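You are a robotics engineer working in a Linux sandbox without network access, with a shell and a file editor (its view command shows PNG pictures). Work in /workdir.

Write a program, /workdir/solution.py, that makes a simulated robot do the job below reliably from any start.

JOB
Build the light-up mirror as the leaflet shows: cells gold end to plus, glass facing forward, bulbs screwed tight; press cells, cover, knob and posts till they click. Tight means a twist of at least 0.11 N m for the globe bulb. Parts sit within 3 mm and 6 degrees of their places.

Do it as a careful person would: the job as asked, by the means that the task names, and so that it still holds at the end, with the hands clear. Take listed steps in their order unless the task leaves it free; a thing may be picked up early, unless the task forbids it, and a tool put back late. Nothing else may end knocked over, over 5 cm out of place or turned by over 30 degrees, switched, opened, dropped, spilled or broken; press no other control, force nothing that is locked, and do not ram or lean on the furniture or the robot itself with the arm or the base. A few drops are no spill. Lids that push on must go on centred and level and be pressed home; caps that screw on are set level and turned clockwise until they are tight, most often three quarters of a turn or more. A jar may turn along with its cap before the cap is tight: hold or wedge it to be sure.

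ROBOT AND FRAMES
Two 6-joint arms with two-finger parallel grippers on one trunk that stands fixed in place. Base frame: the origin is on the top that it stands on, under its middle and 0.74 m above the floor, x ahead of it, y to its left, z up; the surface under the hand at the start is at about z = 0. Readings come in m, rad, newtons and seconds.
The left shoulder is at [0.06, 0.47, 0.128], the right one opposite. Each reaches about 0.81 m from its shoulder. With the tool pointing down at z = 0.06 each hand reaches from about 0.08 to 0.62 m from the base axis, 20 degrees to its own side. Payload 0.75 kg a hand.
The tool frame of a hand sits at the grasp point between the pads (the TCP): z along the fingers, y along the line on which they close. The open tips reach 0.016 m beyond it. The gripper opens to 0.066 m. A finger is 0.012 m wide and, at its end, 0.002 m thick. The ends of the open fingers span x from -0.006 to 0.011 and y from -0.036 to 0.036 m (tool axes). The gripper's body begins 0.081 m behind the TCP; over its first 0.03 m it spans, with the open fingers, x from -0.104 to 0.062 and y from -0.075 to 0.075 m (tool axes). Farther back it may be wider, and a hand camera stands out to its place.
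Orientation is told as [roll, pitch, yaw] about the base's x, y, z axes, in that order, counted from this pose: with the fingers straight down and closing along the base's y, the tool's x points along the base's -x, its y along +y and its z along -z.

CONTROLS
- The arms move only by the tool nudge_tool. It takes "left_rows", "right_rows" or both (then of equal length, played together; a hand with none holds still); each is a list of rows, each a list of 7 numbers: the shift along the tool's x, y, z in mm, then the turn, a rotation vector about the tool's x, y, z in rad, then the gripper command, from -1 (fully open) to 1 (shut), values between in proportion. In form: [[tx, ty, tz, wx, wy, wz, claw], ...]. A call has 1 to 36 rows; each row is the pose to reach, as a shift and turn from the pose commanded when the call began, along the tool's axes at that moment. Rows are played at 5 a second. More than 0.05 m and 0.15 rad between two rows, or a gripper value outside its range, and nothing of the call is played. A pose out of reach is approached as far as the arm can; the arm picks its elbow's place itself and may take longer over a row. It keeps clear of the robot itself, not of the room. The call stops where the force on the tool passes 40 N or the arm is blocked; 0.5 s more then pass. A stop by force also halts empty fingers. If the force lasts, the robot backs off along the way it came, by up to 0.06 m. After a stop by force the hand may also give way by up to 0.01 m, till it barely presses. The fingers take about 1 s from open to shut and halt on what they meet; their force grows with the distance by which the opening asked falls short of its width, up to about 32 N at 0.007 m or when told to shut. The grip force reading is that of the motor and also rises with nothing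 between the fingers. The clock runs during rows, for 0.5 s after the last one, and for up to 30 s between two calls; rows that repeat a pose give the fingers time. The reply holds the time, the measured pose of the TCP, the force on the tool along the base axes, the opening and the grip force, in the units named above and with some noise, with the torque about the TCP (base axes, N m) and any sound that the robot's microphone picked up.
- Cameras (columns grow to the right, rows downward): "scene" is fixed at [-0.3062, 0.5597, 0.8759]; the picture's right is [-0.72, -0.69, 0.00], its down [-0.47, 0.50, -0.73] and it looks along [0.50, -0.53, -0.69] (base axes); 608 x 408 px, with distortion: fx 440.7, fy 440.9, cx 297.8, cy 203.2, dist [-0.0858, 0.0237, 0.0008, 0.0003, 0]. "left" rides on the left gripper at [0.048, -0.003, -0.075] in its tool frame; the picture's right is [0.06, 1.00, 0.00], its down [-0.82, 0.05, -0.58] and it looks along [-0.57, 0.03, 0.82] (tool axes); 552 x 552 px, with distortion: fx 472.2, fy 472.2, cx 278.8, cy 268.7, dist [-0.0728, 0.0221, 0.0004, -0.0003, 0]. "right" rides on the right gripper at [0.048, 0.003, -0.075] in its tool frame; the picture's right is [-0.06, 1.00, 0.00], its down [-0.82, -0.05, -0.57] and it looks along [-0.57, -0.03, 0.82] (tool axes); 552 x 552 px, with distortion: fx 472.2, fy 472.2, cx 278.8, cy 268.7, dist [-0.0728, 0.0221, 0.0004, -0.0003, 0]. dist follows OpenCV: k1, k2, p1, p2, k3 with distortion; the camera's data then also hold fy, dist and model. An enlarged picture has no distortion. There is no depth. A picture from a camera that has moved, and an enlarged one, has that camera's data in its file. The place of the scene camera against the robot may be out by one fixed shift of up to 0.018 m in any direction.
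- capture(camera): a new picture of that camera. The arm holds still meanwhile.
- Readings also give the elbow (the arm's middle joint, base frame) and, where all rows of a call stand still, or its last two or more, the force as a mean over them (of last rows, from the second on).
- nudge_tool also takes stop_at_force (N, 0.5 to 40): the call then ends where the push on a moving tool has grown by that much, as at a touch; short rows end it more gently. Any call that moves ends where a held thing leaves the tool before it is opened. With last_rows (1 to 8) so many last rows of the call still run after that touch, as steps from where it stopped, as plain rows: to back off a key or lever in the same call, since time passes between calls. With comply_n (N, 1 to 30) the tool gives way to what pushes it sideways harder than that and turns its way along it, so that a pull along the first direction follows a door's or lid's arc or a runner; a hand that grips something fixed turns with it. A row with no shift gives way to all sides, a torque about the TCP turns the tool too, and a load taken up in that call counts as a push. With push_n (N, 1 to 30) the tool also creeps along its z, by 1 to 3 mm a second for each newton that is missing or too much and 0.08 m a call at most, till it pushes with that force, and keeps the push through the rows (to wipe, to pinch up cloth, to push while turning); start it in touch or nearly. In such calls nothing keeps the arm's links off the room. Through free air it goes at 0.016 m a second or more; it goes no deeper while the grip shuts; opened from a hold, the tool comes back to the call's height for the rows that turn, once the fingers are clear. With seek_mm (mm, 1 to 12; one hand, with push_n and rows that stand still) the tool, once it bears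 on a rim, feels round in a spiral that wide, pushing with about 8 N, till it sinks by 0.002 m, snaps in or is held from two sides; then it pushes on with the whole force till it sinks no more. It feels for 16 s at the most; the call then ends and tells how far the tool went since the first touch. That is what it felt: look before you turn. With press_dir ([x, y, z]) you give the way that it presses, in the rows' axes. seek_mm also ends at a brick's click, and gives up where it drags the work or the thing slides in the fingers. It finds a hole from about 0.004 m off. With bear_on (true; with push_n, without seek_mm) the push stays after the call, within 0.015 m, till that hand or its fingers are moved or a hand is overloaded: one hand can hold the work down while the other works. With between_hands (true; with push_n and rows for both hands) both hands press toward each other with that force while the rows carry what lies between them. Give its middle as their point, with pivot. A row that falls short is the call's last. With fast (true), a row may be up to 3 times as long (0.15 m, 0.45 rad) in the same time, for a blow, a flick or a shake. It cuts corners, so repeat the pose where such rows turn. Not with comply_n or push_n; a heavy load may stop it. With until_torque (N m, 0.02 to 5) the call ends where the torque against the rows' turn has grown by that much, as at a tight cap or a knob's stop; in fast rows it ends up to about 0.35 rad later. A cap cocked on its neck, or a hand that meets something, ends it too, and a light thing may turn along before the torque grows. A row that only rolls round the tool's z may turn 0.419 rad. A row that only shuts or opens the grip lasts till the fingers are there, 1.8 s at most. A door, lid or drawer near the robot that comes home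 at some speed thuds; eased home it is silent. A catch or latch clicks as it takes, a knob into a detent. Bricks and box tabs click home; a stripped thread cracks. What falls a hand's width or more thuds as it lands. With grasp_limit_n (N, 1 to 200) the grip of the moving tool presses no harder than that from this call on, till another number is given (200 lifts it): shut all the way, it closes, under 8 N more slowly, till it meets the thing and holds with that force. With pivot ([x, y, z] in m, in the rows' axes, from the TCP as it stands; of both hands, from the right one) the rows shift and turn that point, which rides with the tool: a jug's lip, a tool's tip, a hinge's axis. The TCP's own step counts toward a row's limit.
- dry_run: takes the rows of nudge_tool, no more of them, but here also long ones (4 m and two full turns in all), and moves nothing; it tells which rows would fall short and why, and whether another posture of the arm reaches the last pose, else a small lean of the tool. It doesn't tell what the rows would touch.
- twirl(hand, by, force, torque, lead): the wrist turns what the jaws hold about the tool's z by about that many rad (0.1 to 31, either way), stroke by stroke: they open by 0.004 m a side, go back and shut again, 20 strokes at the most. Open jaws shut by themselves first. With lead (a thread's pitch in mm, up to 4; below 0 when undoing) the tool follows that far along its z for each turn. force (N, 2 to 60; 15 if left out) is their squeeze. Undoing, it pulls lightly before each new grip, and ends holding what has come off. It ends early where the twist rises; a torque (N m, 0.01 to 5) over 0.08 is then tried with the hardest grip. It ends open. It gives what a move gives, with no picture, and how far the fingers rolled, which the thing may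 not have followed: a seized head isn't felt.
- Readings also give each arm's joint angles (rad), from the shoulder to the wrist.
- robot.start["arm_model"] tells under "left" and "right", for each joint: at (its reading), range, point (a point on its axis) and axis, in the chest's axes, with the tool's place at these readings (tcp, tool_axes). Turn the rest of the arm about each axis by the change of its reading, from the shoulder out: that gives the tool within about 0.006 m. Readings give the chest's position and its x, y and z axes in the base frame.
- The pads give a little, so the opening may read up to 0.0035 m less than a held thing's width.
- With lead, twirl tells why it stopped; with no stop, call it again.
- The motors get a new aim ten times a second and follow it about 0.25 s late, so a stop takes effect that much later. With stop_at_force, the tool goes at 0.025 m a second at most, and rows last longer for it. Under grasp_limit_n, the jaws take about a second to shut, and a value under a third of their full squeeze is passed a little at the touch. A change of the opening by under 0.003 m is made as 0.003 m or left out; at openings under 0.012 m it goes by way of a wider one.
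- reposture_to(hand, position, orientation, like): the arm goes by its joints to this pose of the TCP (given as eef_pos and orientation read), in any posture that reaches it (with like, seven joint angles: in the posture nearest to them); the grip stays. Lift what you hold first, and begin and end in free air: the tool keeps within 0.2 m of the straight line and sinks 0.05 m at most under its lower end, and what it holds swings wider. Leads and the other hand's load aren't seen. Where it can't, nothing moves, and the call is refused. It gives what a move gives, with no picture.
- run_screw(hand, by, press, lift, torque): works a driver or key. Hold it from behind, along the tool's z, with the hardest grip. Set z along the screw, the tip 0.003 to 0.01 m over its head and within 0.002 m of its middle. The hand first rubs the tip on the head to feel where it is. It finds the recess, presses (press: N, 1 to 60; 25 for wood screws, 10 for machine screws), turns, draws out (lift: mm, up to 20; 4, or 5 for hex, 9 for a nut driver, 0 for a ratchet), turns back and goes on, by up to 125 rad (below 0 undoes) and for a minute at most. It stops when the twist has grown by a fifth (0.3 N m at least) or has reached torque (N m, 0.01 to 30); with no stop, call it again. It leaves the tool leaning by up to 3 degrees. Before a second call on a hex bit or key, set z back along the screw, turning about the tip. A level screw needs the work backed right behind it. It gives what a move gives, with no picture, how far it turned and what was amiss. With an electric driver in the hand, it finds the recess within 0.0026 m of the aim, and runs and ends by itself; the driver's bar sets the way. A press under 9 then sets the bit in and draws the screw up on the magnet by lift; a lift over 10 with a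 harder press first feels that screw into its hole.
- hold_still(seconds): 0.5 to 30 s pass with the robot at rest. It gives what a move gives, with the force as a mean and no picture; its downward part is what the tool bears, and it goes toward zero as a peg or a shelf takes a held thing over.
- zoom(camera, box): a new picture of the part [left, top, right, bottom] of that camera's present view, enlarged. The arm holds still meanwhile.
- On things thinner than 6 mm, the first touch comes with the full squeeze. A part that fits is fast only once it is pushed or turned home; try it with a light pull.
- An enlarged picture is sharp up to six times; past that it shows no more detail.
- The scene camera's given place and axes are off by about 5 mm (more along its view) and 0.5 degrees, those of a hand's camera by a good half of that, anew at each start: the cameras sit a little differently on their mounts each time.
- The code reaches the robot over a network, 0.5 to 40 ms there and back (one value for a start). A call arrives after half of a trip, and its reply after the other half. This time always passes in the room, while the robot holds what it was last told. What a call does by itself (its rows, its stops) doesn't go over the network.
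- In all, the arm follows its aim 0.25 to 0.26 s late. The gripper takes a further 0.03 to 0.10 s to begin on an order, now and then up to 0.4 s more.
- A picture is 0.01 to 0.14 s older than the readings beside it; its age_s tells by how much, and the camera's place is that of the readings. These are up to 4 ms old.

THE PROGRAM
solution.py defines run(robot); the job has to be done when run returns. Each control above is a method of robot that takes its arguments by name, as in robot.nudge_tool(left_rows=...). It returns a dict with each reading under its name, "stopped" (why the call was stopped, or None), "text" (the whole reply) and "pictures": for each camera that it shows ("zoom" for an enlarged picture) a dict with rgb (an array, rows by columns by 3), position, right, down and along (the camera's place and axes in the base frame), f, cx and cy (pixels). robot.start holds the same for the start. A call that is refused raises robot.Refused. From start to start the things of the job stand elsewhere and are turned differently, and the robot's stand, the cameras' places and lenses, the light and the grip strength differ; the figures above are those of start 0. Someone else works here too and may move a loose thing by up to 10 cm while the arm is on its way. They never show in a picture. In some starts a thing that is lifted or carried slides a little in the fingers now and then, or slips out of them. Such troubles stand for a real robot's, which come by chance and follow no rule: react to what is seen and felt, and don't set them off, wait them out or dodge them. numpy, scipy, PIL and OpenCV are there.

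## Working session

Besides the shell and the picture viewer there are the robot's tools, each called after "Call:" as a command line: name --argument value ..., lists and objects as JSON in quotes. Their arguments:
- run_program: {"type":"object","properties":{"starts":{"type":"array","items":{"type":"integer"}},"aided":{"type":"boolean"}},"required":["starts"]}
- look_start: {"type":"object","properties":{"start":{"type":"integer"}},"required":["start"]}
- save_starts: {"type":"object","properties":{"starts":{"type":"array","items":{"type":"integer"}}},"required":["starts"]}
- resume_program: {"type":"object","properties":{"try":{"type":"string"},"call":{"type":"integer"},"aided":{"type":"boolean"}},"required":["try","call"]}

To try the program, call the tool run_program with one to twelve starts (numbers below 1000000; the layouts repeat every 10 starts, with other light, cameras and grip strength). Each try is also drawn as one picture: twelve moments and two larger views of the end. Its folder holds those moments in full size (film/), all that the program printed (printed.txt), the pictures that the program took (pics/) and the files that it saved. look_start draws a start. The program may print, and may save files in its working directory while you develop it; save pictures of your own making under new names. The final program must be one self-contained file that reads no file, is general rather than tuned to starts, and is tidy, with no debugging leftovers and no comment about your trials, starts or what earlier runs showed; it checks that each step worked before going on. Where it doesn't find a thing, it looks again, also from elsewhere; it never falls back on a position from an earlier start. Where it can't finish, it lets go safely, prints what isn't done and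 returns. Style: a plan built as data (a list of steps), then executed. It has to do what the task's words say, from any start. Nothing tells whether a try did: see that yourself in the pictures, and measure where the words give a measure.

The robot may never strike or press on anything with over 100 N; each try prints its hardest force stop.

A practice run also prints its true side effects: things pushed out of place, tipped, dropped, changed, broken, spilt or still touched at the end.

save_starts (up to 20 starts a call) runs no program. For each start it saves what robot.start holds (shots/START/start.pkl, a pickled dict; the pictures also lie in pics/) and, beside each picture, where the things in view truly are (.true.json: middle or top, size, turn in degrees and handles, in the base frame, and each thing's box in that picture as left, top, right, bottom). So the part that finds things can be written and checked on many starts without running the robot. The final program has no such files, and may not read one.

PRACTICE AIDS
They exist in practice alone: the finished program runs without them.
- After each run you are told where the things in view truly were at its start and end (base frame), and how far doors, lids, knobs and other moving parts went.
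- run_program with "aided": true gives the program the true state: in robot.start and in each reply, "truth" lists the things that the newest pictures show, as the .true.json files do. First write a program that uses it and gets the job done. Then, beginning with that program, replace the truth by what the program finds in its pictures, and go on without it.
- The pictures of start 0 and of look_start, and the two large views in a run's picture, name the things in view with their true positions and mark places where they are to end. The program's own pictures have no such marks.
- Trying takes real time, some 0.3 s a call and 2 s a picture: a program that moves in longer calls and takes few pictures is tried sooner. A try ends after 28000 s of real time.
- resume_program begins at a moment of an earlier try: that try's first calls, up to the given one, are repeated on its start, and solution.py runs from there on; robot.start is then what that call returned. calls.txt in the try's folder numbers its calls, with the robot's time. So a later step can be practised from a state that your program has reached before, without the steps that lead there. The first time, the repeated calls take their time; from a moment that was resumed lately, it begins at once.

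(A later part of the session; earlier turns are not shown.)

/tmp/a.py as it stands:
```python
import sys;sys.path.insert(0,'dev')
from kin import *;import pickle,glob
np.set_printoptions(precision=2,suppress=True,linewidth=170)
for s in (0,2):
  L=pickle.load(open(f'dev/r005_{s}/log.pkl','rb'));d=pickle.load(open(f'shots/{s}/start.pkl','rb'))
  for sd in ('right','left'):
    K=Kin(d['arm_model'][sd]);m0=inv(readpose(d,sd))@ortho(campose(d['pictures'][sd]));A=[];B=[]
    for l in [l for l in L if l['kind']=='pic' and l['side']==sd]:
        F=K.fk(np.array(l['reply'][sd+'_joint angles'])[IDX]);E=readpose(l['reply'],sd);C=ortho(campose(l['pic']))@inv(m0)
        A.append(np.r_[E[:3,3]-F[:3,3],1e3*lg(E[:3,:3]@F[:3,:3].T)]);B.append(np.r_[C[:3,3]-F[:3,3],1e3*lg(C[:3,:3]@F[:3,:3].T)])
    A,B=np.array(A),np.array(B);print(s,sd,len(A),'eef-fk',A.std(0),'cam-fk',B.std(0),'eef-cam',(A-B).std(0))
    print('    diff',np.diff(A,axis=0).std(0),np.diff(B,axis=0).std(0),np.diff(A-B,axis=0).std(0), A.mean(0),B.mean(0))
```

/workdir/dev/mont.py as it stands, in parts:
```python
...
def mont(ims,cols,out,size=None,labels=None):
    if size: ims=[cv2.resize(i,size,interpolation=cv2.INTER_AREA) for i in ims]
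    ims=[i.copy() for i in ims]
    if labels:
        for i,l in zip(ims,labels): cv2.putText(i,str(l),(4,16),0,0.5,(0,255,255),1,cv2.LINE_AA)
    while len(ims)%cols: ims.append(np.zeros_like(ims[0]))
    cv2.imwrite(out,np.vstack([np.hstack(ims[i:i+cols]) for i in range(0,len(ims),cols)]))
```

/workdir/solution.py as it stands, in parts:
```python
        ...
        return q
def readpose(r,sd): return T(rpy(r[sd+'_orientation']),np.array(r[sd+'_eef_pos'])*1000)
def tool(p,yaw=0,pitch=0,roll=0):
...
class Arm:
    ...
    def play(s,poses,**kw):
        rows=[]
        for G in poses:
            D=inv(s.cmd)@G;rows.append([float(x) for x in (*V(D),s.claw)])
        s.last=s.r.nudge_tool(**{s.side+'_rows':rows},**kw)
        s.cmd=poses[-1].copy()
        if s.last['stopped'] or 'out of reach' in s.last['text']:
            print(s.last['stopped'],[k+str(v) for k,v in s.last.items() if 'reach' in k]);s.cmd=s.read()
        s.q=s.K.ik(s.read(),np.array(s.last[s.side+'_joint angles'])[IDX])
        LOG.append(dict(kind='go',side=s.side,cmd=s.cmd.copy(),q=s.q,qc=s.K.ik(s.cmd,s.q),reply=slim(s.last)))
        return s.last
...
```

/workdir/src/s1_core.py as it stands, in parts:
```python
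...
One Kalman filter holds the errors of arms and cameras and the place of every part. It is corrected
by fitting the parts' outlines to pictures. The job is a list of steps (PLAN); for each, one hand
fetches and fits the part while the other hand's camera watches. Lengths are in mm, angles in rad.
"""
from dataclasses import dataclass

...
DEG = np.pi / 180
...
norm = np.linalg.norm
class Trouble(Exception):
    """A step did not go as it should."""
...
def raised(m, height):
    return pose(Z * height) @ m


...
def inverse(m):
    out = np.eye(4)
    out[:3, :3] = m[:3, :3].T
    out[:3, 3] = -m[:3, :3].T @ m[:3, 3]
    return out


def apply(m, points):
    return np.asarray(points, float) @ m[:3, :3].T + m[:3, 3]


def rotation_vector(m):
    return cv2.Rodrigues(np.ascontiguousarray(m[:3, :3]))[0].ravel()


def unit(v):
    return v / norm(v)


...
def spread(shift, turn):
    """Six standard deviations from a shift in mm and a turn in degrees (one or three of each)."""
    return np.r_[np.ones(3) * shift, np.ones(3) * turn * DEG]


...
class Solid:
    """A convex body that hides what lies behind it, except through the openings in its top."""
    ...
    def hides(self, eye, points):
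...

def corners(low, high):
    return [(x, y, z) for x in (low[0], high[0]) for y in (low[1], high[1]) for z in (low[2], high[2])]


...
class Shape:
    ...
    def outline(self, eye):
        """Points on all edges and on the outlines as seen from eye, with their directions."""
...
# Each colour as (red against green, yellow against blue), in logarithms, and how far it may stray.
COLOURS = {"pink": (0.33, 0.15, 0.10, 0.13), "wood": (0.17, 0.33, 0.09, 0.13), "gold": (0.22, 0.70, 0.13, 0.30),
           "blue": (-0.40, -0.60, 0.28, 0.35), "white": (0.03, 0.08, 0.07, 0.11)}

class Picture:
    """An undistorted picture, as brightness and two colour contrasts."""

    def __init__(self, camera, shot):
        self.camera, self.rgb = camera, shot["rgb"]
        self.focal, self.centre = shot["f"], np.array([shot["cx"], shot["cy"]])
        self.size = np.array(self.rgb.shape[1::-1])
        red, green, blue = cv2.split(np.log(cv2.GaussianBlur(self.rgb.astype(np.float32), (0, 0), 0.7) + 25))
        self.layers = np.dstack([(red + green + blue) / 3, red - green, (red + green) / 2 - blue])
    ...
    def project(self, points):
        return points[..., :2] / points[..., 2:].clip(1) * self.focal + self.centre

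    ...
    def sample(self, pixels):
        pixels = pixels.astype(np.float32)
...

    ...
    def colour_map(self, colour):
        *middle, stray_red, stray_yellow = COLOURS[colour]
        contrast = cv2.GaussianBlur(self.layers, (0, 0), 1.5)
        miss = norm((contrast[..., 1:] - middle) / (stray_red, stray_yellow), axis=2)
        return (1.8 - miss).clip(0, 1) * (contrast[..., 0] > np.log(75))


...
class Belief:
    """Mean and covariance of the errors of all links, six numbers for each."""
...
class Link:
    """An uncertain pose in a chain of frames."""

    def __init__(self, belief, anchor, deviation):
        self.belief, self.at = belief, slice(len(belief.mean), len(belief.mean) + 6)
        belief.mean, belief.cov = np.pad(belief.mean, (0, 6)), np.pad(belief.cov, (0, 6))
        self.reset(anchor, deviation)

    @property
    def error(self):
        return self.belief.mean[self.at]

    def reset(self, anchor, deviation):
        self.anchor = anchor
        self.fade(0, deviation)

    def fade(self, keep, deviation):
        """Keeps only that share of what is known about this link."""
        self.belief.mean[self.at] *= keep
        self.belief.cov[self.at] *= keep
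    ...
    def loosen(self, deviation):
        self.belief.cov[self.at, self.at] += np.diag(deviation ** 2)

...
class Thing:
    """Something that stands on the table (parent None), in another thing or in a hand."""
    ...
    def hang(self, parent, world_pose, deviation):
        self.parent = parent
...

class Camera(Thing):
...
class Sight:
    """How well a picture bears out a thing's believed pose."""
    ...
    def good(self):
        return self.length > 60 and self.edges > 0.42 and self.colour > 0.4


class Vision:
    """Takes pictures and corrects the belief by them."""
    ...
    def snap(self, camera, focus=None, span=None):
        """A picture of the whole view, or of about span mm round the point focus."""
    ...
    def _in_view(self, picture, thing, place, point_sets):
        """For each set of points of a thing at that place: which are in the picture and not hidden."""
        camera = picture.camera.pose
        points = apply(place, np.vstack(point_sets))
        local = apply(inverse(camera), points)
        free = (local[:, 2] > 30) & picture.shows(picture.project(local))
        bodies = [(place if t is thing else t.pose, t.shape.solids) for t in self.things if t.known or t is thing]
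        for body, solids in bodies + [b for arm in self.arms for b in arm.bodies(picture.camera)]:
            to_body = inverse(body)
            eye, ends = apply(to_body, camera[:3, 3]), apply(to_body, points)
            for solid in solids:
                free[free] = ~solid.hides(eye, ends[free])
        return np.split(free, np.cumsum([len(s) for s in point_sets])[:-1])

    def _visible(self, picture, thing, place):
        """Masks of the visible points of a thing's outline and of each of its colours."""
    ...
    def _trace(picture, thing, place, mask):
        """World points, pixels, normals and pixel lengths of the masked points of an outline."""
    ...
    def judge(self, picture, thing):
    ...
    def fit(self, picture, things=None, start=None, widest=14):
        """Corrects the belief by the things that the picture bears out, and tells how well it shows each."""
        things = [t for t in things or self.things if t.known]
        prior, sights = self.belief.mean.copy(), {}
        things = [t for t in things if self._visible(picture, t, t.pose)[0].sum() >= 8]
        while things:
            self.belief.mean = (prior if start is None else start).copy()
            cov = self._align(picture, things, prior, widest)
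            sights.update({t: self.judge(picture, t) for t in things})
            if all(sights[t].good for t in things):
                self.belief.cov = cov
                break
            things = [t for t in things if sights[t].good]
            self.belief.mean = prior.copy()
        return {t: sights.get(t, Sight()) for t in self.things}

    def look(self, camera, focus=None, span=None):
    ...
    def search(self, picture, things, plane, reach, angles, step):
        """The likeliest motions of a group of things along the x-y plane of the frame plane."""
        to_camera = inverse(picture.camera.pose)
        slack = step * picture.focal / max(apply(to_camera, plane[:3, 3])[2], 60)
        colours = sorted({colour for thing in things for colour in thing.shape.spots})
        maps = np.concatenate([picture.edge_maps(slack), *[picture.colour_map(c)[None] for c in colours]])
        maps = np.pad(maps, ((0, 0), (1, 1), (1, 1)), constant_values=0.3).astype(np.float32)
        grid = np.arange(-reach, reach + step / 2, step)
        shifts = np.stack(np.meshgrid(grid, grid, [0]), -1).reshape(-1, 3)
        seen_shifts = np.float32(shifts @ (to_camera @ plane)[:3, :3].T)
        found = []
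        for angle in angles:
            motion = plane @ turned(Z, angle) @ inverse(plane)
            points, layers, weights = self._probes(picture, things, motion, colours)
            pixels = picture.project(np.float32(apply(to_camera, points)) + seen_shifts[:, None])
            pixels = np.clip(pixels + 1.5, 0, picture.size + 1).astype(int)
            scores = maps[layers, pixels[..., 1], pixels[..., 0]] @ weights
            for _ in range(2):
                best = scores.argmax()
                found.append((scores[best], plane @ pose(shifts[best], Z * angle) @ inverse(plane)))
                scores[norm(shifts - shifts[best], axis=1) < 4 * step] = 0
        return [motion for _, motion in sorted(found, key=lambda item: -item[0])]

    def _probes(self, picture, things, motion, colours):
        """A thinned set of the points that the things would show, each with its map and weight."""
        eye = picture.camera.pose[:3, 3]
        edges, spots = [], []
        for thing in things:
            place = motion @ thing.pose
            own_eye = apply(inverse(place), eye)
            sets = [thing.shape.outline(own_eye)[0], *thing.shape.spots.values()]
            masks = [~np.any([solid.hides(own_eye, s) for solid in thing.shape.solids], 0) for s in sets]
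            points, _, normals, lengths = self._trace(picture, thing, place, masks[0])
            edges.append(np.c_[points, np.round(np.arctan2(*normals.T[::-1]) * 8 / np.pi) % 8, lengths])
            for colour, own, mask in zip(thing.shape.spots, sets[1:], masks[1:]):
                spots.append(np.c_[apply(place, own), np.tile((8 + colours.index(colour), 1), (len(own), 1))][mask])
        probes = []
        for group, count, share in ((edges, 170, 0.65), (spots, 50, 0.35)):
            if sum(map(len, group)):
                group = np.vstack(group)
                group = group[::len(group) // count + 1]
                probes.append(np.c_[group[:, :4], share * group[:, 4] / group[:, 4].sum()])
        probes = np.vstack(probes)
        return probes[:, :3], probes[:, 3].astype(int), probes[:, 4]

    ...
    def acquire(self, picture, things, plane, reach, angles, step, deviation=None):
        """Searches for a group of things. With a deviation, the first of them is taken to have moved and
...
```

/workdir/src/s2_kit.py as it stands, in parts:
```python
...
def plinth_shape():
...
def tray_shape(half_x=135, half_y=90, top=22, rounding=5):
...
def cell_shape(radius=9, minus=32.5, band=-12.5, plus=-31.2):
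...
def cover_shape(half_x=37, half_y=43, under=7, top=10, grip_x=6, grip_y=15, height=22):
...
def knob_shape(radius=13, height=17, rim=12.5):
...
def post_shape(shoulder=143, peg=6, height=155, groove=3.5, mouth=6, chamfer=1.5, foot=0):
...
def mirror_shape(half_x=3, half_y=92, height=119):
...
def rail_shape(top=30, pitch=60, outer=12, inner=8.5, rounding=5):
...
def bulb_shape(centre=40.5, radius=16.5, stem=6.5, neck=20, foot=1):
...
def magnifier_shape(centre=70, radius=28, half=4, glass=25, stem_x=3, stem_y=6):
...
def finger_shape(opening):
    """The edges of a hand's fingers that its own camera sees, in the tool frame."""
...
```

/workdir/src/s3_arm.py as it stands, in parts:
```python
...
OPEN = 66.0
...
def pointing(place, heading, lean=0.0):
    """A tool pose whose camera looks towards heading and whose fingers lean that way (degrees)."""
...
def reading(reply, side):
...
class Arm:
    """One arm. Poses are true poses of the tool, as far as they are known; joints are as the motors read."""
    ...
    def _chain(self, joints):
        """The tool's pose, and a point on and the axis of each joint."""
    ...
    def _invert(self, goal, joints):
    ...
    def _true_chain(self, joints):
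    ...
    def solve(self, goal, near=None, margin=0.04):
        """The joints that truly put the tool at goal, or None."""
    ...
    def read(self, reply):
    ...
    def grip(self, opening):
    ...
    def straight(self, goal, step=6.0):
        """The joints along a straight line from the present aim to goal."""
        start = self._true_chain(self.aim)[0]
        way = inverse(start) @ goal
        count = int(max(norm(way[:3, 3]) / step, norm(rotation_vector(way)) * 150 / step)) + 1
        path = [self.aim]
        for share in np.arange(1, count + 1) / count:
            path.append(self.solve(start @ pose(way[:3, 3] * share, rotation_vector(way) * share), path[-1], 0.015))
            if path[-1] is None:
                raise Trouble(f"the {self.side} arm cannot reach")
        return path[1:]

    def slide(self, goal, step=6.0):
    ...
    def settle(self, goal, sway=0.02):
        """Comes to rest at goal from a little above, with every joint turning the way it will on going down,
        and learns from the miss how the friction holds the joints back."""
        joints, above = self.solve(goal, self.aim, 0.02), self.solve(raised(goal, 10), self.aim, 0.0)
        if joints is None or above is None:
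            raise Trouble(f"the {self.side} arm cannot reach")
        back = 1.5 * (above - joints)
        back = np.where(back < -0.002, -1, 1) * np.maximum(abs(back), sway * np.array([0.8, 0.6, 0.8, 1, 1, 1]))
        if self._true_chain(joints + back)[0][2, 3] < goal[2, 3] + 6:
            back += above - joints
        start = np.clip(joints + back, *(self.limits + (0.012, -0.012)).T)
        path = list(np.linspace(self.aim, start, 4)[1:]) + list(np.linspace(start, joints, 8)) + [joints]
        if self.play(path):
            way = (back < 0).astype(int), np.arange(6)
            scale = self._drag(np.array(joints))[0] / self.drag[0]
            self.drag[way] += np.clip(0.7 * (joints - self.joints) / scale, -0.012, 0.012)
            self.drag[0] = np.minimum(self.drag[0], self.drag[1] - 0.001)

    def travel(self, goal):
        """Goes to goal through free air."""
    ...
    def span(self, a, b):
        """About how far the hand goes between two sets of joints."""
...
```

```bash
cd /workdir; python - <<'E'
s=open('src/s1_core.py').read()
s=s.replace("""        grid = np.arange(-reach, reach + step / 2, step)
        shifts = np.stack(np.meshgrid(grid, grid, [0]), -1).reshape(-1, 3)
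""","""        grid = [np.arange(-r, r + step / 2, step) for r in np.ones(2) * reach]
        shifts = np.stack(np.meshgrid(*grid, [0]), -1).reshape(-1, 3)
""")
open('src/s1_core.py','w').write(s)
E
cat > src/s4_cell.py <<'E'


# ---------------------------------------------------------------- the work cell

WORK_AREA = np.array([200.0, 0, 25]), (140, 400)    # middle and half size of the table within reach
POLE = np.array([(0, 0, z, 52) for z in (0, 50)] + [(-0.4 * k, 0, 80 + k, 42) for k in range(0, 500, 40)])
FLAT = spread((1, 1, 0), (0, 0, 0.4))               # how well a thing on the table stays put


class Cell:
    """The robot and the things round it."""

    def __init__(self, robot):
        self.robot, self.belief = robot, Belief()
        self.arms = [Arm(self, side) for side in ("left", "right")]
        self.scene = Camera(self.belief, "scene", robot.start["pictures"]["scene"], None, np.eye(4), spread(11, 0.5))
        self.vision = Vision(robot, self.belief)
        self.vision.arms, self.things = self.arms, self.vision.things
        self.heard, self.backdrop, self.chance = [], [], np.random.default_rng(0)

    def call(self, control, **arguments):
        reply = getattr(self.robot, control)(**arguments)
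        for arm in self.arms:
            arm.read(reply)
        self.heard += [str(value) for key, value in reply.items() if "sound" in key or "heard" in key]
        return reply

    def add(self, name, shape, parent=None, place=np.eye(4), deviation=FLAT):
        self.things.append(Thing(self.belief, name, shape, parent, place, deviation))
        return self.things[-1]

    def other(self, arm):
        return self.arms[1 - self.arms.index(arm)]

    def contents(self, holder):
        return [thing for thing in self.things if thing.parent is holder]

    # keeping clear

    def gauge(self, arm, ignore=(), opening=None, others=()):
        """A function that tells, for joints of the arm, the least gap between it (with its load) and all else."""
        load = self.contents(arm)
        solids = [(inverse(t.pose), s) for t in self.things if t.known and t not in (*load, *ignore) for s in t.shape.solids]
        solids += self.backdrop
        other = self.other(arm)
        fixed = np.vstack([POLE] + [other.balls(joints) + (0, 0, 0, 10) for joints in (other.joints, *others)])
        carried = [apply(inverse(arm.pose) @ t.pose, t.shape.outline(Z * 500)[0][::9]) for t in load if t not in ignore]
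        carried = np.vstack(carried + [np.zeros((0, 3))])

        def gap(joints):
            balls = arm.balls(joints, opening)
            if len(carried):
                balls = np.vstack([balls, np.c_[apply(arm.pose_at(joints), carried), np.zeros(len(carried))]])
            centres, radii = balls[:, :3], balls[:, 3]
            gaps = [centres[:, 2], (norm(centres[:, None] - fixed[:, :3], axis=2) - fixed[:, 3]).min(1)]
            gaps += [solid.distance(apply(to_solid, centres)) for to_solid, solid in solids]
            return (np.min(gaps, 0) - radii).min()
        return gap

    def route(self, arm, goal):
        """Stops, in joints, of a way to goal that keeps clear of everything."""
        gap = self.gauge(arm)
        start = arm.aim
        least = [min(22, gap(end) - 1.5) for end in (start, goal)]

        def clear(a, b):
            count = int(arm.span(a, b) / 12) + 2
            for joints in self.chance.permutation(np.linspace(a, b, count)):
                need = min(22, *(low + 0.15 * arm.span(end, joints) for end, low in zip((start, goal), least)))
                if gap(joints) < need:
                    return False
            return True

        def lifted(joints, height):
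            m = raised(arm.pose_at(joints), height)
            for inward in (0, 0.1, 0.2, 0.3):
                found = arm.solve(pose(inward * (arm.pivots[0] - m[:3, 3]) * (1, 1, 0)) @ m, joints)
                if found is not None:
                    return found
            return joints

        ways = [[]] + [[lifted(start, a), lifted(goal, b)] for a in (30, 70, 120, 180) for b in (30, 70, 120, 180)]
        for _ in range(400):
            up, down = lifted(start, self.chance.uniform(10, 150)), lifted(goal, self.chance.uniform(10, 150))
            middle = up + (down - up) * self.chance.uniform(0, 1, 6) + self.chance.normal(0, 0.2, 6) * (1, 1, 1, 0, 1, 0)
            if (abs(middle - arm.limits.mean(1)) < np.ptp(arm.limits, axis=1) / 2 - 0.05).all() and middle[4] > 0.2:
                ways.append([up, middle, down])
            if len(ways) > 16 and clear(start, goal):
                break
        ways = [[start, *way, goal] for way in ways]
        for way in sorted(ways, key=lambda w: sum(map(arm.span, w, w[1:]))):
            if all(map(clear, way, way[1:])):
                return way[1:]
        raise Trouble(f"the {arm.side} arm has no free way")

    def withdraw(self, arm):
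        """Takes an arm to its own side, out of the other's way."""
        side = np.sign(arm.pivots[0, 1])
        arm.travel(pointing(arm.pivots[0] * (1, 1, 0) + (230, -side * 90, 290), -side * 35))

    # looking

    def view(self, arm, target, bearing, elevation, distance):
        """The tool pose from which the arm's camera sees target, looking towards bearing and down by elevation."""
        forward = pose(turn=Z * bearing * DEG)[:3, :3] @ (np.cos(elevation * DEG), 0, -np.sin(elevation * DEG))
        tool = pointing((0, 0, 0), bearing, 90 - elevation - 33)
        return pose(target - forward * distance - apply(tool, arm.camera.link.anchor[:3, 3])) @ tool

    def viewpoints(self, arm, target, things, count, distances=(170, 215, 270), elevations=(20, 35, 50, 65), others=()):
        """Well separated tool poses from which the arm's camera sees most of the things near target."""
        gap = self.gauge(arm, others=others)
        points = np.vstack([apply(t.pose, t.shape.outline(Z * 500)[0]) for t in things])
        points = points[np.argsort(norm(points - target, axis=1))[:len(points) // 2:3]]
        bodies = [(t.pose, t.shape.solids) for t in self.things if t.known and t not in things]
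        bodies += self.other(arm).bodies(arm.camera)
        outward = np.arctan2(*(target - arm.pivots[0])[1::-1]) / DEG
        offers = []
        for bearing in outward + np.arange(-75, 76, 15):
            for elevation in elevations:
                for distance in distances:
                    tool = self.view(arm, target, bearing, elevation, distance)
                    joints = arm.solve(tool, margin=0.1)
                    if joints is None or joints[4] < 0.35 or gap(joints) < 20:
                        continue
                    eye = (tool @ arm.camera.link.anchor)[:3, 3]
                    merit = (0.05 + unhidden(eye, points, bodies).mean()) * (distances[0] / distance) ** 0.8
                    offers.append((merit * (1 - abs(elevation - 35) / 150), unit(eye - target), tool))
                    break
        chosen = []
        while offers and len(chosen) < count:
            def worth(offer):
                return offer[0] * min([1.0] + [np.arccos(min(1, offer[1] @ c[1])) / (60 * DEG) for c in chosen])
            chosen.append(max(offers, key=worth))
        return [tool for _, _, tool in chosen]

    def calibrate(self, arm):
        """Finds how the hand's camera sits against the fingers."""
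        fingers = Thing(self.belief, "fingers", None, arm, pose(), spread(0.05, 0.02))
        fingers.known = True
        for opening in (OPEN, 36):
            arm.grip(opening)
            fingers.shape = finger_shape(arm.width)
            self.vision.arms = []
            self.vision.fit(self.vision.snap(arm.camera), [fingers])
            self.vision.arms = self.arms
        arm.grip(OPEN)

    def survey(self, holders):
        """Finds the holders and what is in them from afar."""
        middle, reach = WORK_AREA
        picture = self.vision.snap(self.scene, middle, 700)
        for holder in holders:
            holder.hang(None, pose(middle * (1, 1, 0)), FLAT)
            group = [holder] + self.contents(holder)
            if not self.vision.acquire(picture, group, pose(middle), reach, np.arange(-36, 37, 4) * DEG, 5, FLAT * 30):
                print("not seen from afar:", holder.name)
E
python - <<'E'
s=open('/workdir/src/s1_core.py').read()
s=s.replace("""        for body, solids in bodies + [b for arm in self.arms for b in arm.bodies(picture.camera)]:
            to_body = inverse(body)
            eye, ends = apply(to_body, camera[:3, 3]), apply(to_body, points)
            for solid in solids:
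                free[free] = ~solid.hides(eye, ends[free])
""","""        bodies += [body for arm in self.arms for body in arm.bodies(picture.camera)]
        free[free] = unhidden(camera[:3, 3], points[free], bodies)
""")
s=s.replace('''def corners(low, high):''','''def unhidden(eye, points, bodies):
    """Which points no body hides from eye. A body is a pose with a list of solids."""
    free = np.ones(len(points), bool)
    for place, solids in bodies:
        to_body = inverse(place)
        own_eye, ends = apply(to_body, eye), apply(to_body, points)
        for solid in solids:
            free[free] = ~solid.hides(own_eye, ends[free])
    return free


def corners(low, high):''')
s=s.replace("""            masks = [~np.any([solid.hides(own_eye, s) for solid in thing.shape.solids], 0) for s in sets]
""","""            masks = [unhidden(eye, apply(place, points), bodies) for points in sets]
""").replace("""        edges, spots = [], []
        for thing in things:
            place = motion @ thing.pose
""","""        bodies = [(motion @ thing.pose, thing.shape.solids) for thing in things]
        edges, spots = [], []
        for thing, (place, _) in zip(things, bodies):
""")
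s=s.replace("return {t: sights.get(t, Sight()) for t in self.things}","return defaultdict(Sight, sights)").replace("from dataclasses","from collections import defaultdict\nfrom dataclasses")
open('/workdir/src/s1_core.py','w').write(s)
s=open('/workdir/src/s3_arm.py').read()
s=s.replace("""    @property
    def pose(self):
        return self._true_chain(self.joints)[0]
""","""    def pose_at(self, joints):
        return self._true_chain(joints)[0]

    @property
    def pose(self):
        return self.pose_at(self.joints)
""").replace("start = self._true_chain(self.aim)[0]","start = self.pose_at(self.aim)").replace("self._true_chain(joints + back)[0][2, 3]","self.pose_at(joints + back)[2, 3]")
open('/workdir/src/s3_arm.py','w').write(s)
E
cat > src/s5_job.py <<'E'


def lay_out(cell):
    """Puts the kit into the cell: the plinth, and the parts as they come in their two trays."""
    snug, lying = spread((0.6, 0.6, 0.15), (0.4, 0.4, 0.8)), spread((1, 1, 0.15), (0.2, 0.2, 1))
    plinth = cell.add("plinth", plinth_shape())
    small, large = cell.add("bulb tray", tray_shape()), cell.add("frame tray", tray_shape(half_y=88, top=24))
    for y in (43, -43):
        cell.add("cell", cell_shape(), small, pose((-14, y, 31)), lying)
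    cell.add("cover", cover_shape(), small, pose((-88, 35, 22)), lying)
    cell.add("knob", knob_shape(), small, pose((-88, -55, 22)), lying)
    for x in (45, 105):
        for y in (40, -40):
            cell.add("bulb", bulb_shape(), small, pose((x, y, 6)), snug)
    for x in (85, -85):
        cell.add("post", post_shape(), large, pose((x, 0, 6)), snug)
    cell.add("mirror", mirror_shape(), large, pose((0, 62, 6), Z * 90 * DEG), snug)
    cell.add("rail", rail_shape(), large, pose((0, -62, 24), Z * 90 * DEG), lying)
    cell.add("magnifier", magnifier_shape(), large, pose((0, 0, 6), Z * 90 * DEG), snug)
    return plinth, small, large
E
cat > src/dbg.py <<'E'


import pickle, time, os
np.set_printoptions(precision=2, suppress=True, linewidth=170)
DBG = dict(n=0, tag='', log=[], keep=True, dir='.')
def overlay(vision, picture, sights=None):
    im = picture.rgb[..., ::-1].copy()
    for t in ([t for t in vision.things if t.known] + [t for t in (sights or {}) if t not in vision.things]):
        m = vision._visible(picture, t, t.pose)[0]
        if m.sum() < 2: continue
        px = vision._trace(picture, t, t.pose, m)[1].round().astype(int)
        im[px[:, 1], px[:, 0]] = (0, 255, 0) if sights is None or sights[t].good else (0, 0, 255)
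    return im if picture.camera.name == 'scene' else im[::-1, ::-1].copy()
def said(sights): return ' '.join(f'{t.name[:6]}:{s.length:.0f}/{s.edges:.2f}/{s.colour:.2f}' + ('' if s.good else '!') for t, s in sights.items() if s.length > 0)
def record(vision, picture, sights, what=''):
    DBG['n'] += 1; n = DBG['n']
    ok, jpg = cv2.imencode('.jpg', overlay(vision, picture, sights), [1, 90])
    cam = picture.camera
    DBG['log'].append(dict(n=n, tag=DBG['tag'], what=what, cam=cam.name, over=jpg, raw=cv2.imencode('.png', picture.rgb)[1] if DBG['keep'] else None,
        f=picture.focal, c=picture.centre, pose=cam.pose, text=said(sights or {}),
        things=[(t.name, t.pose, sights[t].good if sights else None, getattr(t.parent, 'name', getattr(t.parent, 'side', None))) for t in vision.things if t.known],
        arms=[(a.pose, a.width, a.joints) for a in vision.arms]))
    print(f'  #{n} {cam.name[0]} {what}', said(sights or {}))
_fit, _acq = Vision.fit, Vision.acquire
def fit_(self, picture, things=None, start=None, widest=14):
    s = _fit(self, picture, things, start, widest)
    if not DBG.get('in'): record(self, picture, s)
    return s
def acq_(self, picture, things, *a, **k):
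    DBG['in'] = True; t = time.time()
    r = _acq(self, picture, things, *a, **k); DBG['in'] = False
    record(self, picture, defaultdict(Sight, {t: self.judge(picture, t) for t in things if t.known}), f'acquire {things[0].name} {r} {time.time()-t:.0f}s')
    return r
Vision.fit, Vision.acquire = fit_, acq_
def show(m): return np.r_[m[:3, 3], rotation_vector(m) / DEG].round(1)
def dump(): pickle.dump(DBG['log'], open(DBG['dir'] + '/log.pkl', 'wb'))
E
cat > build.sh <<'E'
#!/bin/sh
# build.sh            -> final solution.py ; build.sh a.py b.py -> with dev files appended
cd /workdir; cat src/s[0-9]_*.py "$@" > solution.py
E
cat > dev/t_scene.py <<'E'
import sys,glob,json
exec(''.join(open(f).read() for f in sorted(glob.glob('src/s[0-9]_*.py'))+['src/dbg.py']))
sys.path.insert(0,'dev');from mont import mont
def undist(p):
    K=np.array([[p['f'],0,p['cx']],[0,p['fy'],p['cy']],[0,0,1]]);K2=K.copy();K2[1,1]=p['f']
    m=cv2.initUndistortRectifyMap(K,np.array(p['dist'],float),None,K2,p['rgb'].shape[1::-1],cv2.CV_32FC1);return {**p,'rgb':cv2.remap(p['rgb'],*m,cv2.INTER_CUBIC)}
class Fake:
    def __init__(s,n): s.start=pickle.load(open(f'shots/{n}/start.pkl','rb'))
    def zoom(s,camera,box):
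        p=undist(s.start['pictures'][camera]);l,t,r,b=box;k=p['rgb'].shape[1]/(r-l)
        rgb=cv2.resize(p['rgb'][t:b,l:r],None,fx=k,fy=k,interpolation=cv2.INTER_CUBIC)
        return {'pictures':{'zoom':dict(rgb=rgb,f=p['f']*k,cx=(p['cx']-l+.5)*k-.5,cy=(p['cy']-t+.5)*k-.5)}}
if __name__=='__main__':
  ims=[]
  for n in map(int,sys.argv[1:]):
    c=Cell(Fake(n));H=lay_out(c);c.survey(H);print(n,[show(h.pose)[[0,1,5]] for h in H])
    ims.append(cv2.imdecode(DBG['log'][-1]['over'],1))
  mont(ims,3,'m1.png',(608,408))
E
time python dev/t_scene.py 0 1 2 5 7 9
```

```text
  #1 s acquire plinth True 3s plinth:1120/0.98/0.75
  #2 s acquire bulb tray True 5s bulb t:570/0.75/0.74 cell:103/0.62/0.33! cell:99/0.52/0.25! cover:355/0.56/0.90 knob:34/0.41/0.72! bulb:50/0.67/0.76! bulb:49/0.55/1.00! bulb:49/0.63/0.95! bulb:48/0.55/1.00!
  #3 s acquire frame tray True 4s frame :500/0.99/0.97 post:343/0.92/0.74 post:342/0.78/0.75 mirror:353/0.74/1.00 rail:707/0.69/0.78 magnif:149/0.86/0.72
0 [array([164.8,  -9.1,  -0.3]), array([ 151.4, -248.5,   -1.1]), array([160.6, 254.2,  -6.3])]
  #4 s acquire plinth True 3s plinth:1071/0.98/0.84
  #5 s acquire bulb tray True 5s bulb t:614/0.87/0.72 cell:99/0.89/0.27! cell:94/0.54/0.12! cover:328/0.59/0.85 knob:32/1.00/0.79! bulb:49/0.70/0.77! bulb:47/0.60/0.99! bulb:47/0.60/1.00! bulb:46/0.69/1.00!
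  #6 s acquire frame tray True 4s frame :452/1.00/0.98 post:370/0.67/0.72 post:403/0.81/0.80 mirror:334/0.73/1.00 rail:554/0.73/0.83 magnif:173/0.72/0.71
1 [array([184.6,  -0.2,   0.1]), array([ 178.1, -261.3,   -2.3]), array([183.1, 279.8,  12.9])]
  #7 s acquire plinth True 2s plinth:1111/0.99/0.74
  #8 s acquire bulb tray True 5s bulb t:717/0.96/0.54 cell:131/0.89/0.31! cell:138/0.86/0.39! cover:433/0.94/1.00 knob:42/1.00/0.71! bulb:58/0.74/0.95! bulb:61/0.78/0.95 bulb:57/0.65/1.00! bulb:60/0.60/1.00!
  #9 s acquire frame tray False 5s 
not seen from afar: frame tray
2 [array([171.9,   9.7,   0.3]), array([ 175.8, -262.7,   -0.1]), array([200.,   0.,   0.])]
  #10 s acquire plinth True 2s plinth:1122/1.00/0.63
  #11 s acquire bulb tray True 5s bulb t:664/0.79/0.47 cell:99/0.88/0.30! cell:94/1.00/0.28! cover:305/0.62/0.51 knob:32/0.32/0.10! bulb:49/0.72/0.96! bulb:47/0.72/1.00! bulb:48/0.71/1.00! bulb:47/0.72/1.00!
  #12 s acquire frame tray True 4s frame :405/1.00/0.59 post:363/0.78/1.00 post:348/0.90/1.00 mirror:384/0.85/1.00 rail:695/0.72/0.78 magnif:167/0.92/0.58
5 [array([179. ,   1.2,  -0.3]), array([ 177.6, -263.9,    4.3]), array([176.8, 279.7,  15.9])]
  #13 s acquire plinth True 2s plinth:1016/1.00/0.61
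  #14 s acquire bulb tray True 6s bulb t:598/0.97/0.77 cell:135/0.95/0.49 cell:148/0.94/0.42 cover:463/0.93/1.00 knob:48/1.00/0.84! bulb:64/0.82/0.84 bulb:69/0.83/0.92 bulb:62/0.81/1.00 bulb:29/0.79/1.00!
  #15 s acquire frame tray True 5s frame :402/0.88/0.63 post:318/0.62/1.00 post:338/0.36/0.16! mirror:291/0.76/1.00 rail:536/0.71/0.72 magnif:215/0.83/0.37!
7 [array([190.1,  -2.7,  -0.2]), array([ 186.6, -256.7,   -6.1]), array([190.1, 260.9,   4.1])]
  #16 s acquire plinth True 3s plinth:1161/0.97/0.95
  #17 s acquire bulb tray True 5s bulb t:748/0.97/0.95 cell:122/0.93/0.40! cell:126/0.97/0.45 cover:368/0.96/1.00 knob:36/0.98/0.81! bulb:54/0.85/0.94! bulb:55/0.79/0.90! bulb:52/0.85/1.00! bulb:54/0.78/1.00!
  #18 s acquire frame tray True 4s frame :525/0.86/0.94 post:300/0.75/0.64 post:312/0.69/0.48 mirror:328/0.83/1.00 rail:680/0.74/0.94 magnif:219/0.82/0.64
9 [array([178.7, -11.7,  -0.1]), array([ 183.2, -278.9,   -0.5]), array([154.1, 232.8,  -6.9])]
real	1m12.727s
user	2m1.126s
sys	0m3.447s
```

```bash
cd /workdir; cat > /tmp/a.py <<'E'
exec(open('dev/t_scene.py').read().split("if __name__")[0])
import io,contextlib
Sight.good=property(lambda s:s.length>25 and s.edges>.42)
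for n in range(10):
    c=Cell(Fake(n));H=lay_out(c)
    with contextlib.redirect_stdout(io.StringIO()): c.survey(H)
    p=c.vision.snap(c.scene,WORK_AREA[0],700);out={}
    for t in c.things:
        if not t.known: continue
        for col,m in c.vision._visible(p,t,t.pose)[1].items():
            if m.any():
                px=p.project(apply(inverse(c.scene.pose)@t.pose,t.shape.spots[col][m]));out.setdefault(col,[]).extend(p.sample(px[None])[0])
    def grey(p):
        l=p.layers.reshape(-1,3);l=l[l[:,0]>np.percentile(l[:,0],60)];l=l[abs(l[:,1])<.2];return np.median(l,0)[1:]
    print(n,[h.known for h in H],grey(p),' '.join(f'{k}{np.median(v,0)[1:]}' for k,v in out.items()),[grey(Picture(None,c.robot.start['pictures'][s])) for s in('left','right')])
E
python /tmp/a.py | sed 's/array//g'
```

```text
0 [True, True, True] [0.03 0.1 ] pink[0.24 0.14] wood[0.12 0.26] blue[-0.02 -0.11] gold[0.17 0.37] white[0.03 0.09] [([0.05, 0.12], dtype=float32), ([0.06, 0.09], dtype=float32)]
1 [True, True, True] [0.04 0.08] pink[0.25 0.13] wood[0.13 0.25] blue[-0.03 -0.15] gold[0.18 0.35] white[0.04 0.07] [([-0.02,  0.03], dtype=float32), ([0.05, 0.11], dtype=float32)]
2 [True, True, True] [0.03 0.03] pink[0.25 0.08] wood[0.12 0.19] blue[-0.05 -0.2 ] gold[0.17 0.35] white[0.03 0.04] [([0.07, 0.11], dtype=float32), ([0.04, 0.06], dtype=float32)]
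3 [True, True, True] [0.06 0.09] pink[0.27 0.14] wood[0.15 0.25] blue[ 0.   -0.13] gold[0.21 0.41] white[0.06 0.09] [([0.02, 0.06], dtype=float32), ([0.02, 0.06], dtype=float32)]
4 [True, True, True] [0.03 0.04] pink[0.24 0.08] wood[0.13 0.21] blue[-0.03 -0.19] gold[0.17 0.35] white[0.03 0.04] [([0.07, 0.11], dtype=float32), ([0.04, 0.06], dtype=float32)]
5 [True, True, True] [0.01 0.05] pink[0.23 0.1 ] wood[0.1  0.22] blue[-0.06 -0.18] gold[0.09 0.2 ] white[0.01 0.05] [([0.03, 0.08], dtype=float32), ([0.05, 0.08], dtype=float32)]
6 [True, True, True] [0.06 0.07] pink[0.27 0.12] wood[0.15 0.23] blue[-0.01 -0.15] gold[0.2  0.39] white[0.05 0.06] [([0.07, 0.12], dtype=float32), ([0.05, 0.1 ], dtype=float32)]
7 [True, True, True] [0.03 0.07] pink[0.22 0.11] wood[0.12 0.23] blue[-0.07 -0.21] gold[0.17 0.4 ] white[0.01 0.05] [([0.02, 0.05], dtype=float32), ([0.06, 0.09], dtype=float32)]
8 [True, True, True] [0.01 0.05] pink[0.23 0.1 ] wood[0.1  0.21] blue[-0.03 -0.15] gold[0.13 0.28] white[0.01 0.05] [([0.05, 0.1 ], dtype=float32), ([0.05, 0.08], dtype=float32)]
9 [True, True, True] [0.04 0.1 ] pink[0.26 0.15] wood[0.13 0.27] blue[-0.08 -0.24] gold[0.18 0.42] white[0.04 0.1 ] [([0.06, 0.09], dtype=float32), ([0.04, 0.06], dtype=float32)]
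```

```bash
cd /workdir; python - <<'E'
s=open('src/s1_core.py').read()
a=s.index('COLOURS = {');b=s.index('class Picture')
s=s[:a]+'''COLOURS = {"pink": (0.27, 0.13, 0.08, 0.11), "wood": (0.14, 0.26, 0.06, 0.10), "gold": (0.19, 0.50, 0.11, 0.24),
           "blue": (-0.20, -0.40, 0.24, 0.30), "white": (0.04, 0.09, 0.06, 0.10)}


'''+s[b:]
s=s.replace("np.log(75)","np.log(55)").replace("self.length > 60","self.length > 40")
open('src/s1_core.py','w').write(s)
E
cat > src/s5_job.py <<'E'


# ---------------------------------------------------------------- the plan

@dataclass(frozen=True)
class Kind:
    """How a kind of part is held and fitted."""
    hold: tuple             # the point that lies between the pads
    width: float            # how wide the part is there
    lift: float             # how far it must rise to leave its tray
    depth: float            # how far above its seat it first meets what takes it
    marks: tuple            # the points of it that must find their way in
    finish: str             # "click", "rest" or "screw"
    headings: tuple = (90, -90)
    leans: tuple = (0, 10, 20, 28)
    turns: tuple = (0,)     # turns about z that leave the part the same
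    room: float = 9.0       # how far each finger stands off it on the way in


ROUND = tuple(range(0, 360, 30))
KINDS = {
    "cell": Kind((0, 0, 3), 18, 25, 22, ((0, -32, 0), (0, 32, 0)), "click"),
    "cover": Kind((0, 0, 19), 12, 20, 7, ((0, -40, 0), (0, 40, 0)), "click", turns=(0, 180)),
    "knob": Kind((0, 0, 11), 26, 25, 11, ((0, 0, 0),), "click", ROUND, turns=ROUND),
    "post": Kind((0, 0, 128), 20, 35, 24, ((0, 0, 0),), "click", turns=(0, 180)),
    "mirror": Kind((0, 0, 105), 6, 35, 119, ((0, -92, 0), (0, 92, 0)), "rest", leans=(18, 25, 10)),
    "rail": Kind((0, 0, 19), 32, 20, 12, ((0, -100, 0), (0, 100, 0)), "rest", turns=(0, 180)),
    "bulb": Kind((0, 0, 40.5), 33, 35, 14, ((0, 0, 0),), "screw", ROUND, turns=ROUND),
    "magnifier": Kind((0, 0, 70), 56, 35, 24, ((0, 0, 0),), "rest", (0, 180), room=5),
}


@dataclass(frozen=True)
class Step:
    part: str
    host: str
    seat: tuple             # where the part ends, in its host's frame


PLAN = [
    Step("cell", "plinth", (-9.5, 62, 17)),
    Step("cell", "plinth", (-40.5, 62, 17)),
    Step("cover", "plinth", (-25, 62, 23)),
    Step("knob", "plinth", (-30, -30, 31)),
    Step("post", "plinth", (45, -100, 6)),
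    Step("post", "plinth", (45, 100, 6)),
    Step("mirror", "plinth", (45, 0, 30)),
    Step("rail", "plinth", (45, 0, 149)),
    Step("bulb", "rail", (0, 90, 16)),
    Step("bulb", "rail", (0, 30, 16)),
    Step("bulb", "rail", (0, -30, 16)),
    Step("bulb", "rail", (0, -90, 16)),
    Step("magnifier", "plinth", (-30, -92, 6)),
]


def lay_out(cell):
    """Puts the kit into the cell: the plinth, and the parts as they come in their two trays."""
    snug, lying = spread((0.6, 0.6, 0.15), (0.4, 0.4, 0.8)), spread((1, 1, 0.15), (0.2, 0.2, 1))
    plinth = cell.add("plinth", plinth_shape())
    small, large = cell.add("bulb tray", tray_shape()), cell.add("frame tray", tray_shape(half_y=88, top=24))
    for y in (43, -43):
        cell.add("cell", cell_shape(), small, pose((-14, y, 31)), lying)
    cell.add("cover", cover_shape(), small, pose((-88, 35, 22)), lying)
    cell.add("knob", knob_shape(), small, pose((-88, -55, 22)), lying)
    for x in (45, 105):
        for y in (40, -40):
            cell.add("bulb", bulb_shape(), small, pose((x, y, 6)), snug)
    for x in (85, -85):
        cell.add("post", post_shape(), large, pose((x, 0, 6)), snug)
    cell.add("mirror", mirror_shape(), large, pose((0, 62, 6), Z * 90 * DEG), snug)
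    cell.add("rail", rail_shape(), large, pose((0, -62, 24), Z * 90 * DEG), lying)
    cell.add("magnifier", magnifier_shape(), large, pose((0, 0, 6), Z * 90 * DEG), snug)
    return plinth, small, large


# ---------------------------------------------------------------- doing a step

def middle_of(thing):
    points = thing.shape.corners()
    return apply(thing.pose, (points.min(0) + points.max(0)) / 2)


class Fitting:
    """One part's way from its tray to its seat."""

    def __init__(self, cell, step, part, host):
        self.cell, self.vision, self.step, self.part, self.host = cell, cell.vision, step, part, host
        self.kind, self.seat = KINDS[step.part], pose(step.seat)
        self.arm = self.grasp = None

    def choose_grasp(self):
        """Picks the arm, the grasp and the turn of the seat with which both ends of the way can be reached."""
        kind, cell = self.kind, self.cell
        opening = kind.width + 2 * kind.room
        arms = sorted(cell.arms, key=lambda arm: norm(arm.pivots[0] - self.part.pose[:3, 3]))
        for arm in arms:
            at_tray = cell.gauge(arm, [self.part], opening, alone=True)
            at_seat = cell.gauge(arm, [self.part, self.host], kind.width + 4, alone=True)

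            def strain(tool, rise, gap):
                joints = [arm.solve(raised(tool, height), margin=0.08) for height in (0, rise)]
                if any(j is None for j in joints) or min(map(gap, joints)) < 0.5:
                    return np.inf
                return abs(joints[0][5]) + max(0, 10 - gap(joints[0])) / 5

            for lean in kind.leans:
                offers = []
                for heading in kind.headings:
                    grasp = pointing(kind.hold, heading, lean) @ pose((0 if kind.finish == "screw" else -2.5, 0, -8))
                    fetch = strain(self.part.pose @ grasp, kind.lift + 10, at_tray)
                    for turn in kind.turns if fetch < np.inf else ():
                        seat = pose(self.step.seat, Z * turn * DEG)
                        offers.append((fetch + strain(self.host.pose @ seat @ grasp, kind.depth + 35, at_seat), grasp, seat))
                cost, grasp, seat = min(offers, key=lambda offer: offer[0], default=(np.inf, None, None))
                if cost < np.inf:
                    self.arm, self.grasp, self.seat = arm, grasp, seat
                    print("grasp", arm.side, lean, show(grasp), show(seat))
                    return
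        raise Trouble("no grasp is within reach")

    def fetch(self):
        kind, part, vision = self.kind, self.part, self.vision
        self.choose_grasp()
        arm = self.arm

        def above(height):
            return raised(part.pose @ self.grasp, height)
        top = part.shape.corners()[:, 2].max() - kind.hold[2] + 8
        arm.grip(OPEN)
        arm.travel(above(top + 40))
        vision.look(arm.camera)
        arm.grip(kind.width + 2 * kind.room)
        for _ in range(4):
            arm.settle(above(top + 6))
            vision.look(arm.camera, middle_of(part), 150)
            miss = arm.pose[:3, 3] - above(top + 6)[:3, 3]
            print("fetch miss", miss)
            if norm(miss[:2]) < 1.2 and abs(miss[2]) < 2.5:
                break
        arm.slide(arm.pose_at(arm.aim) @ inverse(arm.pose) @ pose(arm.pose[:3, 3] - above(0)[:3, 3] - 0 * Z)[0:4] @ np.eye(4) if False else above(0))
        vision.look(arm.camera, middle_of(part), 150)
        print("at grasp", show(inverse(above(0)) @ arm.pose))
        arm.grip(0)
        print("width", arm.width, show(inverse(above(0)) @ arm.pose))
        if abs(arm.width - kind.width + 1.5) > 3.5:
            raise Trouble("the fingers missed it")
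        part.hang(arm, part.pose, spread(1.5, 2))
        arm.slide(raised(arm.pose_at(arm.aim), kind.lift))
        vision.look(arm.camera)
        print("held", arm.width, show(inverse(part.pose) @ arm.pose @ inverse(self.grasp)))

    def above_seat(self, height):
        """The tool pose that holds the part that high above its seat."""
        return raised(self.host.pose @ self.seat, height) @ inverse(self.part.pose) @ self.arm.pose

    def misses(self):
        """Where the part's marks are, from their seats, and by how much it leans."""
        off = inverse(self.host.pose @ self.seat) @ self.part.pose
        return apply(off, self.kind.marks) - self.kind.marks, norm(rotation_vector(off)[:2])

    def watch(self, camera):
        entry = raised(self.host.pose @ self.seat, self.kind.depth + 10)
        self.vision.look(camera, entry[:3, 3], 200 + norm(self.kind.marks[0]))
        for mark in self.kind.marks:
            self.vision.look(camera, apply(entry, mark), 90)

    def insert(self):
        kind, arm, cell = self.kind, self.arm, self.cell
        watcher = cell.other(arm)
        arm.travel(self.above_seat(kind.depth + 30))
        arm.settle(self.above_seat(kind.depth + 14))
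        self.part.link.loosen(spread(1, 1.5))
        self.vision.look(arm.camera)
        target = apply(self.host.pose @ self.seat, Z * (kind.depth + 10))
        others = [arm.solve(self.above_seat(height)) for height in (0, kind.depth + 30)]
        for view in cell.viewpoints(watcher, target, [self.part], 2, others=others):
            watcher.travel(view)
            self.watch(watcher.camera)
            print("held", arm.width, show(inverse(self.part.pose) @ arm.pose @ inverse(self.grasp)))
        for _ in range(8):
            arm.settle(self.above_seat(kind.depth + 4))
            self.watch(watcher.camera)
            misses, lean = self.misses()
            print("hover", misses.ravel(), lean / DEG)
            if abs(misses[:, :2]).max() > 0.7 or lean > 1.2 * DEG:
                continue
            self.lower(max(kind.depth - 7, 0))
            self.watch(watcher.camera)
            misses, lean = self.misses()
            print("entry", misses.ravel(), lean / DEG)
            if misses[:, 2].max() < kind.depth - 3:
                break
            arm.slide(raised(arm.pose_at(arm.aim), 20))
        else:
            raise Trouble("it would not go in")
        self.lower(0)
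        for force in (0, 6, 12, 18, 24, 30) if kind.finish == "click" else (0, 5):
            cell.heard.clear()
            arm.play([arm.aim] * 5, [max(0, force - 4), max(0, force - 2)] + [force] * 3, self.part.pose[:3, 3])
            misses, lean = self.misses()
            print("press", force, misses.ravel(), round(lean / DEG, 1), cell.heard, DBG['reply'][arm.side + "_ft_force"])
            if cell.heard:
                break
        arm.play([arm.aim] * 3, [force / 2, 0, 0], self.part.pose[:3, 3])
        self.part.link.loosen(spread(1.5, 1.5))
        self.watch(watcher.camera)
        print("pressed", *self.misses())
        self.part.hang(self.host, self.part.pose, spread(1, 1))
        arm.grip(kind.width + 8)
        arm.slide(raised(arm.pose_at(arm.aim), 45))
        arm.grip(OPEN)
        self.vision.look(arm.camera)
        self.watch(watcher.camera)
        print("left", *self.misses())
        cell.withdraw(watcher)

    def lower(self, height):
        """Goes straight down till the part should be that high above its seat."""
        drop = self.misses()[0][:, 2].mean() - height
        self.arm.slide(raised(self.arm.pose_at(self.arm.aim), -drop), 3 if drop < 30 else 5)


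def get_bearings(cell, holders):
    """Finds the holders, and lets each hand learn its errors by seeing them from several sides."""
    plinth = holders[0]
    cell.survey(holders)
    size = np.array([-1, 1])
    cell.backdrop = [(inverse(plinth.pose), Solid([(x, y, z) for x, z in ((160, 0), (400, 0), (400, 275), (285, 275)) for y in 220 * size]))]
    for arm in cell.arms:
        cell.calibrate(arm)
    for arm in cell.arms:
        tray = min(holders[1:], key=lambda t: norm(t.pose[:3, 3] - arm.pivots[0]))
        side = np.sign(arm.pivots[0, 1])
        for k, (holder, shift, bearing, elevation, distance) in enumerate((
                (plinth, 0, 80, 60, 340), (plinth, 20, 45, 55, 260), (plinth, -30, 100, 45, 280), (plinth, 0, 70, 75, 260),
                (tray, 0, 80, 70, 370), (tray, 0, 20, 65, 340))):
            arm.travel(cell.view(arm, apply(holder.pose, (0, side * shift, 30)), -side * bearing, elevation, distance))
            picture = cell.vision.snap(arm.camera)
            if k == 0 or not cell.vision.fit(picture)[holder].good:
                cell.vision.acquire(picture, [holder] + cell.contents(holder), holder.pose, 70, np.arange(-12, 13, 3) * DEG, 3)
        print(arm.side, arm.offsets.error / DEG, arm.base.error, arm.camera.link.error * (1, 1, 1, 57, 57, 57))
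        cell.withdraw(arm)


def run(robot):
    cell = Cell(robot)
    holders = lay_out(cell)
    try:
        get_bearings(cell, holders)
        print([show(h.pose) for h in holders])
        waiting = list(cell.things)
        for k, step in enumerate(PLAN):
            if k not in only(robot):
                continue
            DBG['tag'] = f"{k}{step.part}"
            print("==", k, step.part, DBG['reply']['clock'])
            part = next(t for t in waiting if t.name == step.part)
            waiting.remove(part)
            job = Fitting(cell, step, part, next(t for t in cell.things if t.name == step.host))
            job.fetch()
            job.insert()
    finally:
        dump()
E
python - <<'E'
s=open('/workdir/src/s5_job.py').read()
import re
s=re.sub(r"        arm.slide\(arm.pose_at\(arm.aim\) @ inverse\(arm.pose\).*\n","        arm.slide(raised(arm.pose_at(arm.aim), above(0)[2, 3] - arm.pose[2, 3]), 4)\n",s)
open('/workdir/src/s5_job.py','w').write(s)
s=open('/workdir/src/s4_cell.py').read()
s=s.replace("opening=None, others=()):","opening=None, others=(), alone=False):")
s=s.replace("""        fixed = np.vstack([POLE] + [other.balls(joints) + (0, 0, 0, 10) for joints in (other.joints, *others)])
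""","""        postures = () if alone else (other.joints, *others)
        fixed = np.vstack([POLE] + [other.balls(joints) + (0, 0, 0, 10) for joints in postures])
""")
open('/workdir/src/s4_cell.py','w').write(s)
E
cat >> src/dbg.py <<'E'
_call = Cell.call
def call_(self, control, **k):
    r = _call(self, control, **k); DBG['reply'] = r
    odd = {a: b for a, b in r.items() if not any(w in a for w in ('eef', 'orient', 'force', 'torque', 'width', 'joint', 'elbow', 'chest', 'clock', 'text', 'pictures', 'truth')) and b}
    if odd: print('   !', control, odd)
    return r
Cell.call = call_
_print = print
def print(*a):
    s = ' '.join(str(np.round(x, 2)) if isinstance(x, float) else str(x) for x in a); _print(s.replace('array', ''))
E
cat > src/only.py <<'E'
def only(robot):
    return (0,1,2,3) if robot.start['pictures']['scene']['position'][1] > 0 else (4,5,6,7)
E
sh build.sh src/dbg.py src/only.py; python -c "import ast;ast.parse(open('solution.py').read())"
cat > dev/t_fake.py <<'E'
# kinematic dry run without pictures: checks reach, routes and grasps
exec(open('dev/t_scene.py').read().split("if __name__")[0])
import json
class Ideal(Fake):
    def __init__(s,n): super().__init__(n);s.state={k:v for k,v in s.start.items()};s.state.update(stopped=None,text='');s.cmd={};s.rows=0
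    def _set(s,side,m):
        a=[a for a in s.cell.arms if a.side==side][0];q=a._invert(m,a.joints if a.command is None else a.aim);assert q is not None
        s.cmd[side]=m;q=q-a.lag;m=a._chain(q)[0];r=(m@FINGERS_DOWN)[:3,:3]
        s.state[side+'_eef_pos']=m[:3,3]/1000;s.state[side+'_orientation']=[np.arctan2(r[2,1],r[2,2]),-np.arcsin(r[2,0]),np.arctan2(r[1,0],r[0,0])];s.state[side+'_joint angles']=np.insert(q,2,0)
    def reposture_to(s,hand,position,orientation,like): s._set(hand,reading({hand+'_eef_pos':position,hand+'_orientation':orientation},hand));return dict(s.state)
    def nudge_tool(s,**k):
        for side in('left','right'):
            if side+'_rows' in k:
                r=k[side+'_rows'][-1];s.rows+=len(k[side+'_rows'])+2.5;s.state['clock']=s.rows/5
                if side in s.cmd: s._set(side,s.cmd[side]@pose(r[:3],r[3:6]))
                s.state[side+'_width']=max((1-r[6])*.033,s.hold if r[6]==1 else 0)
        return dict(s.state)
E
```

```text
(no output)
```

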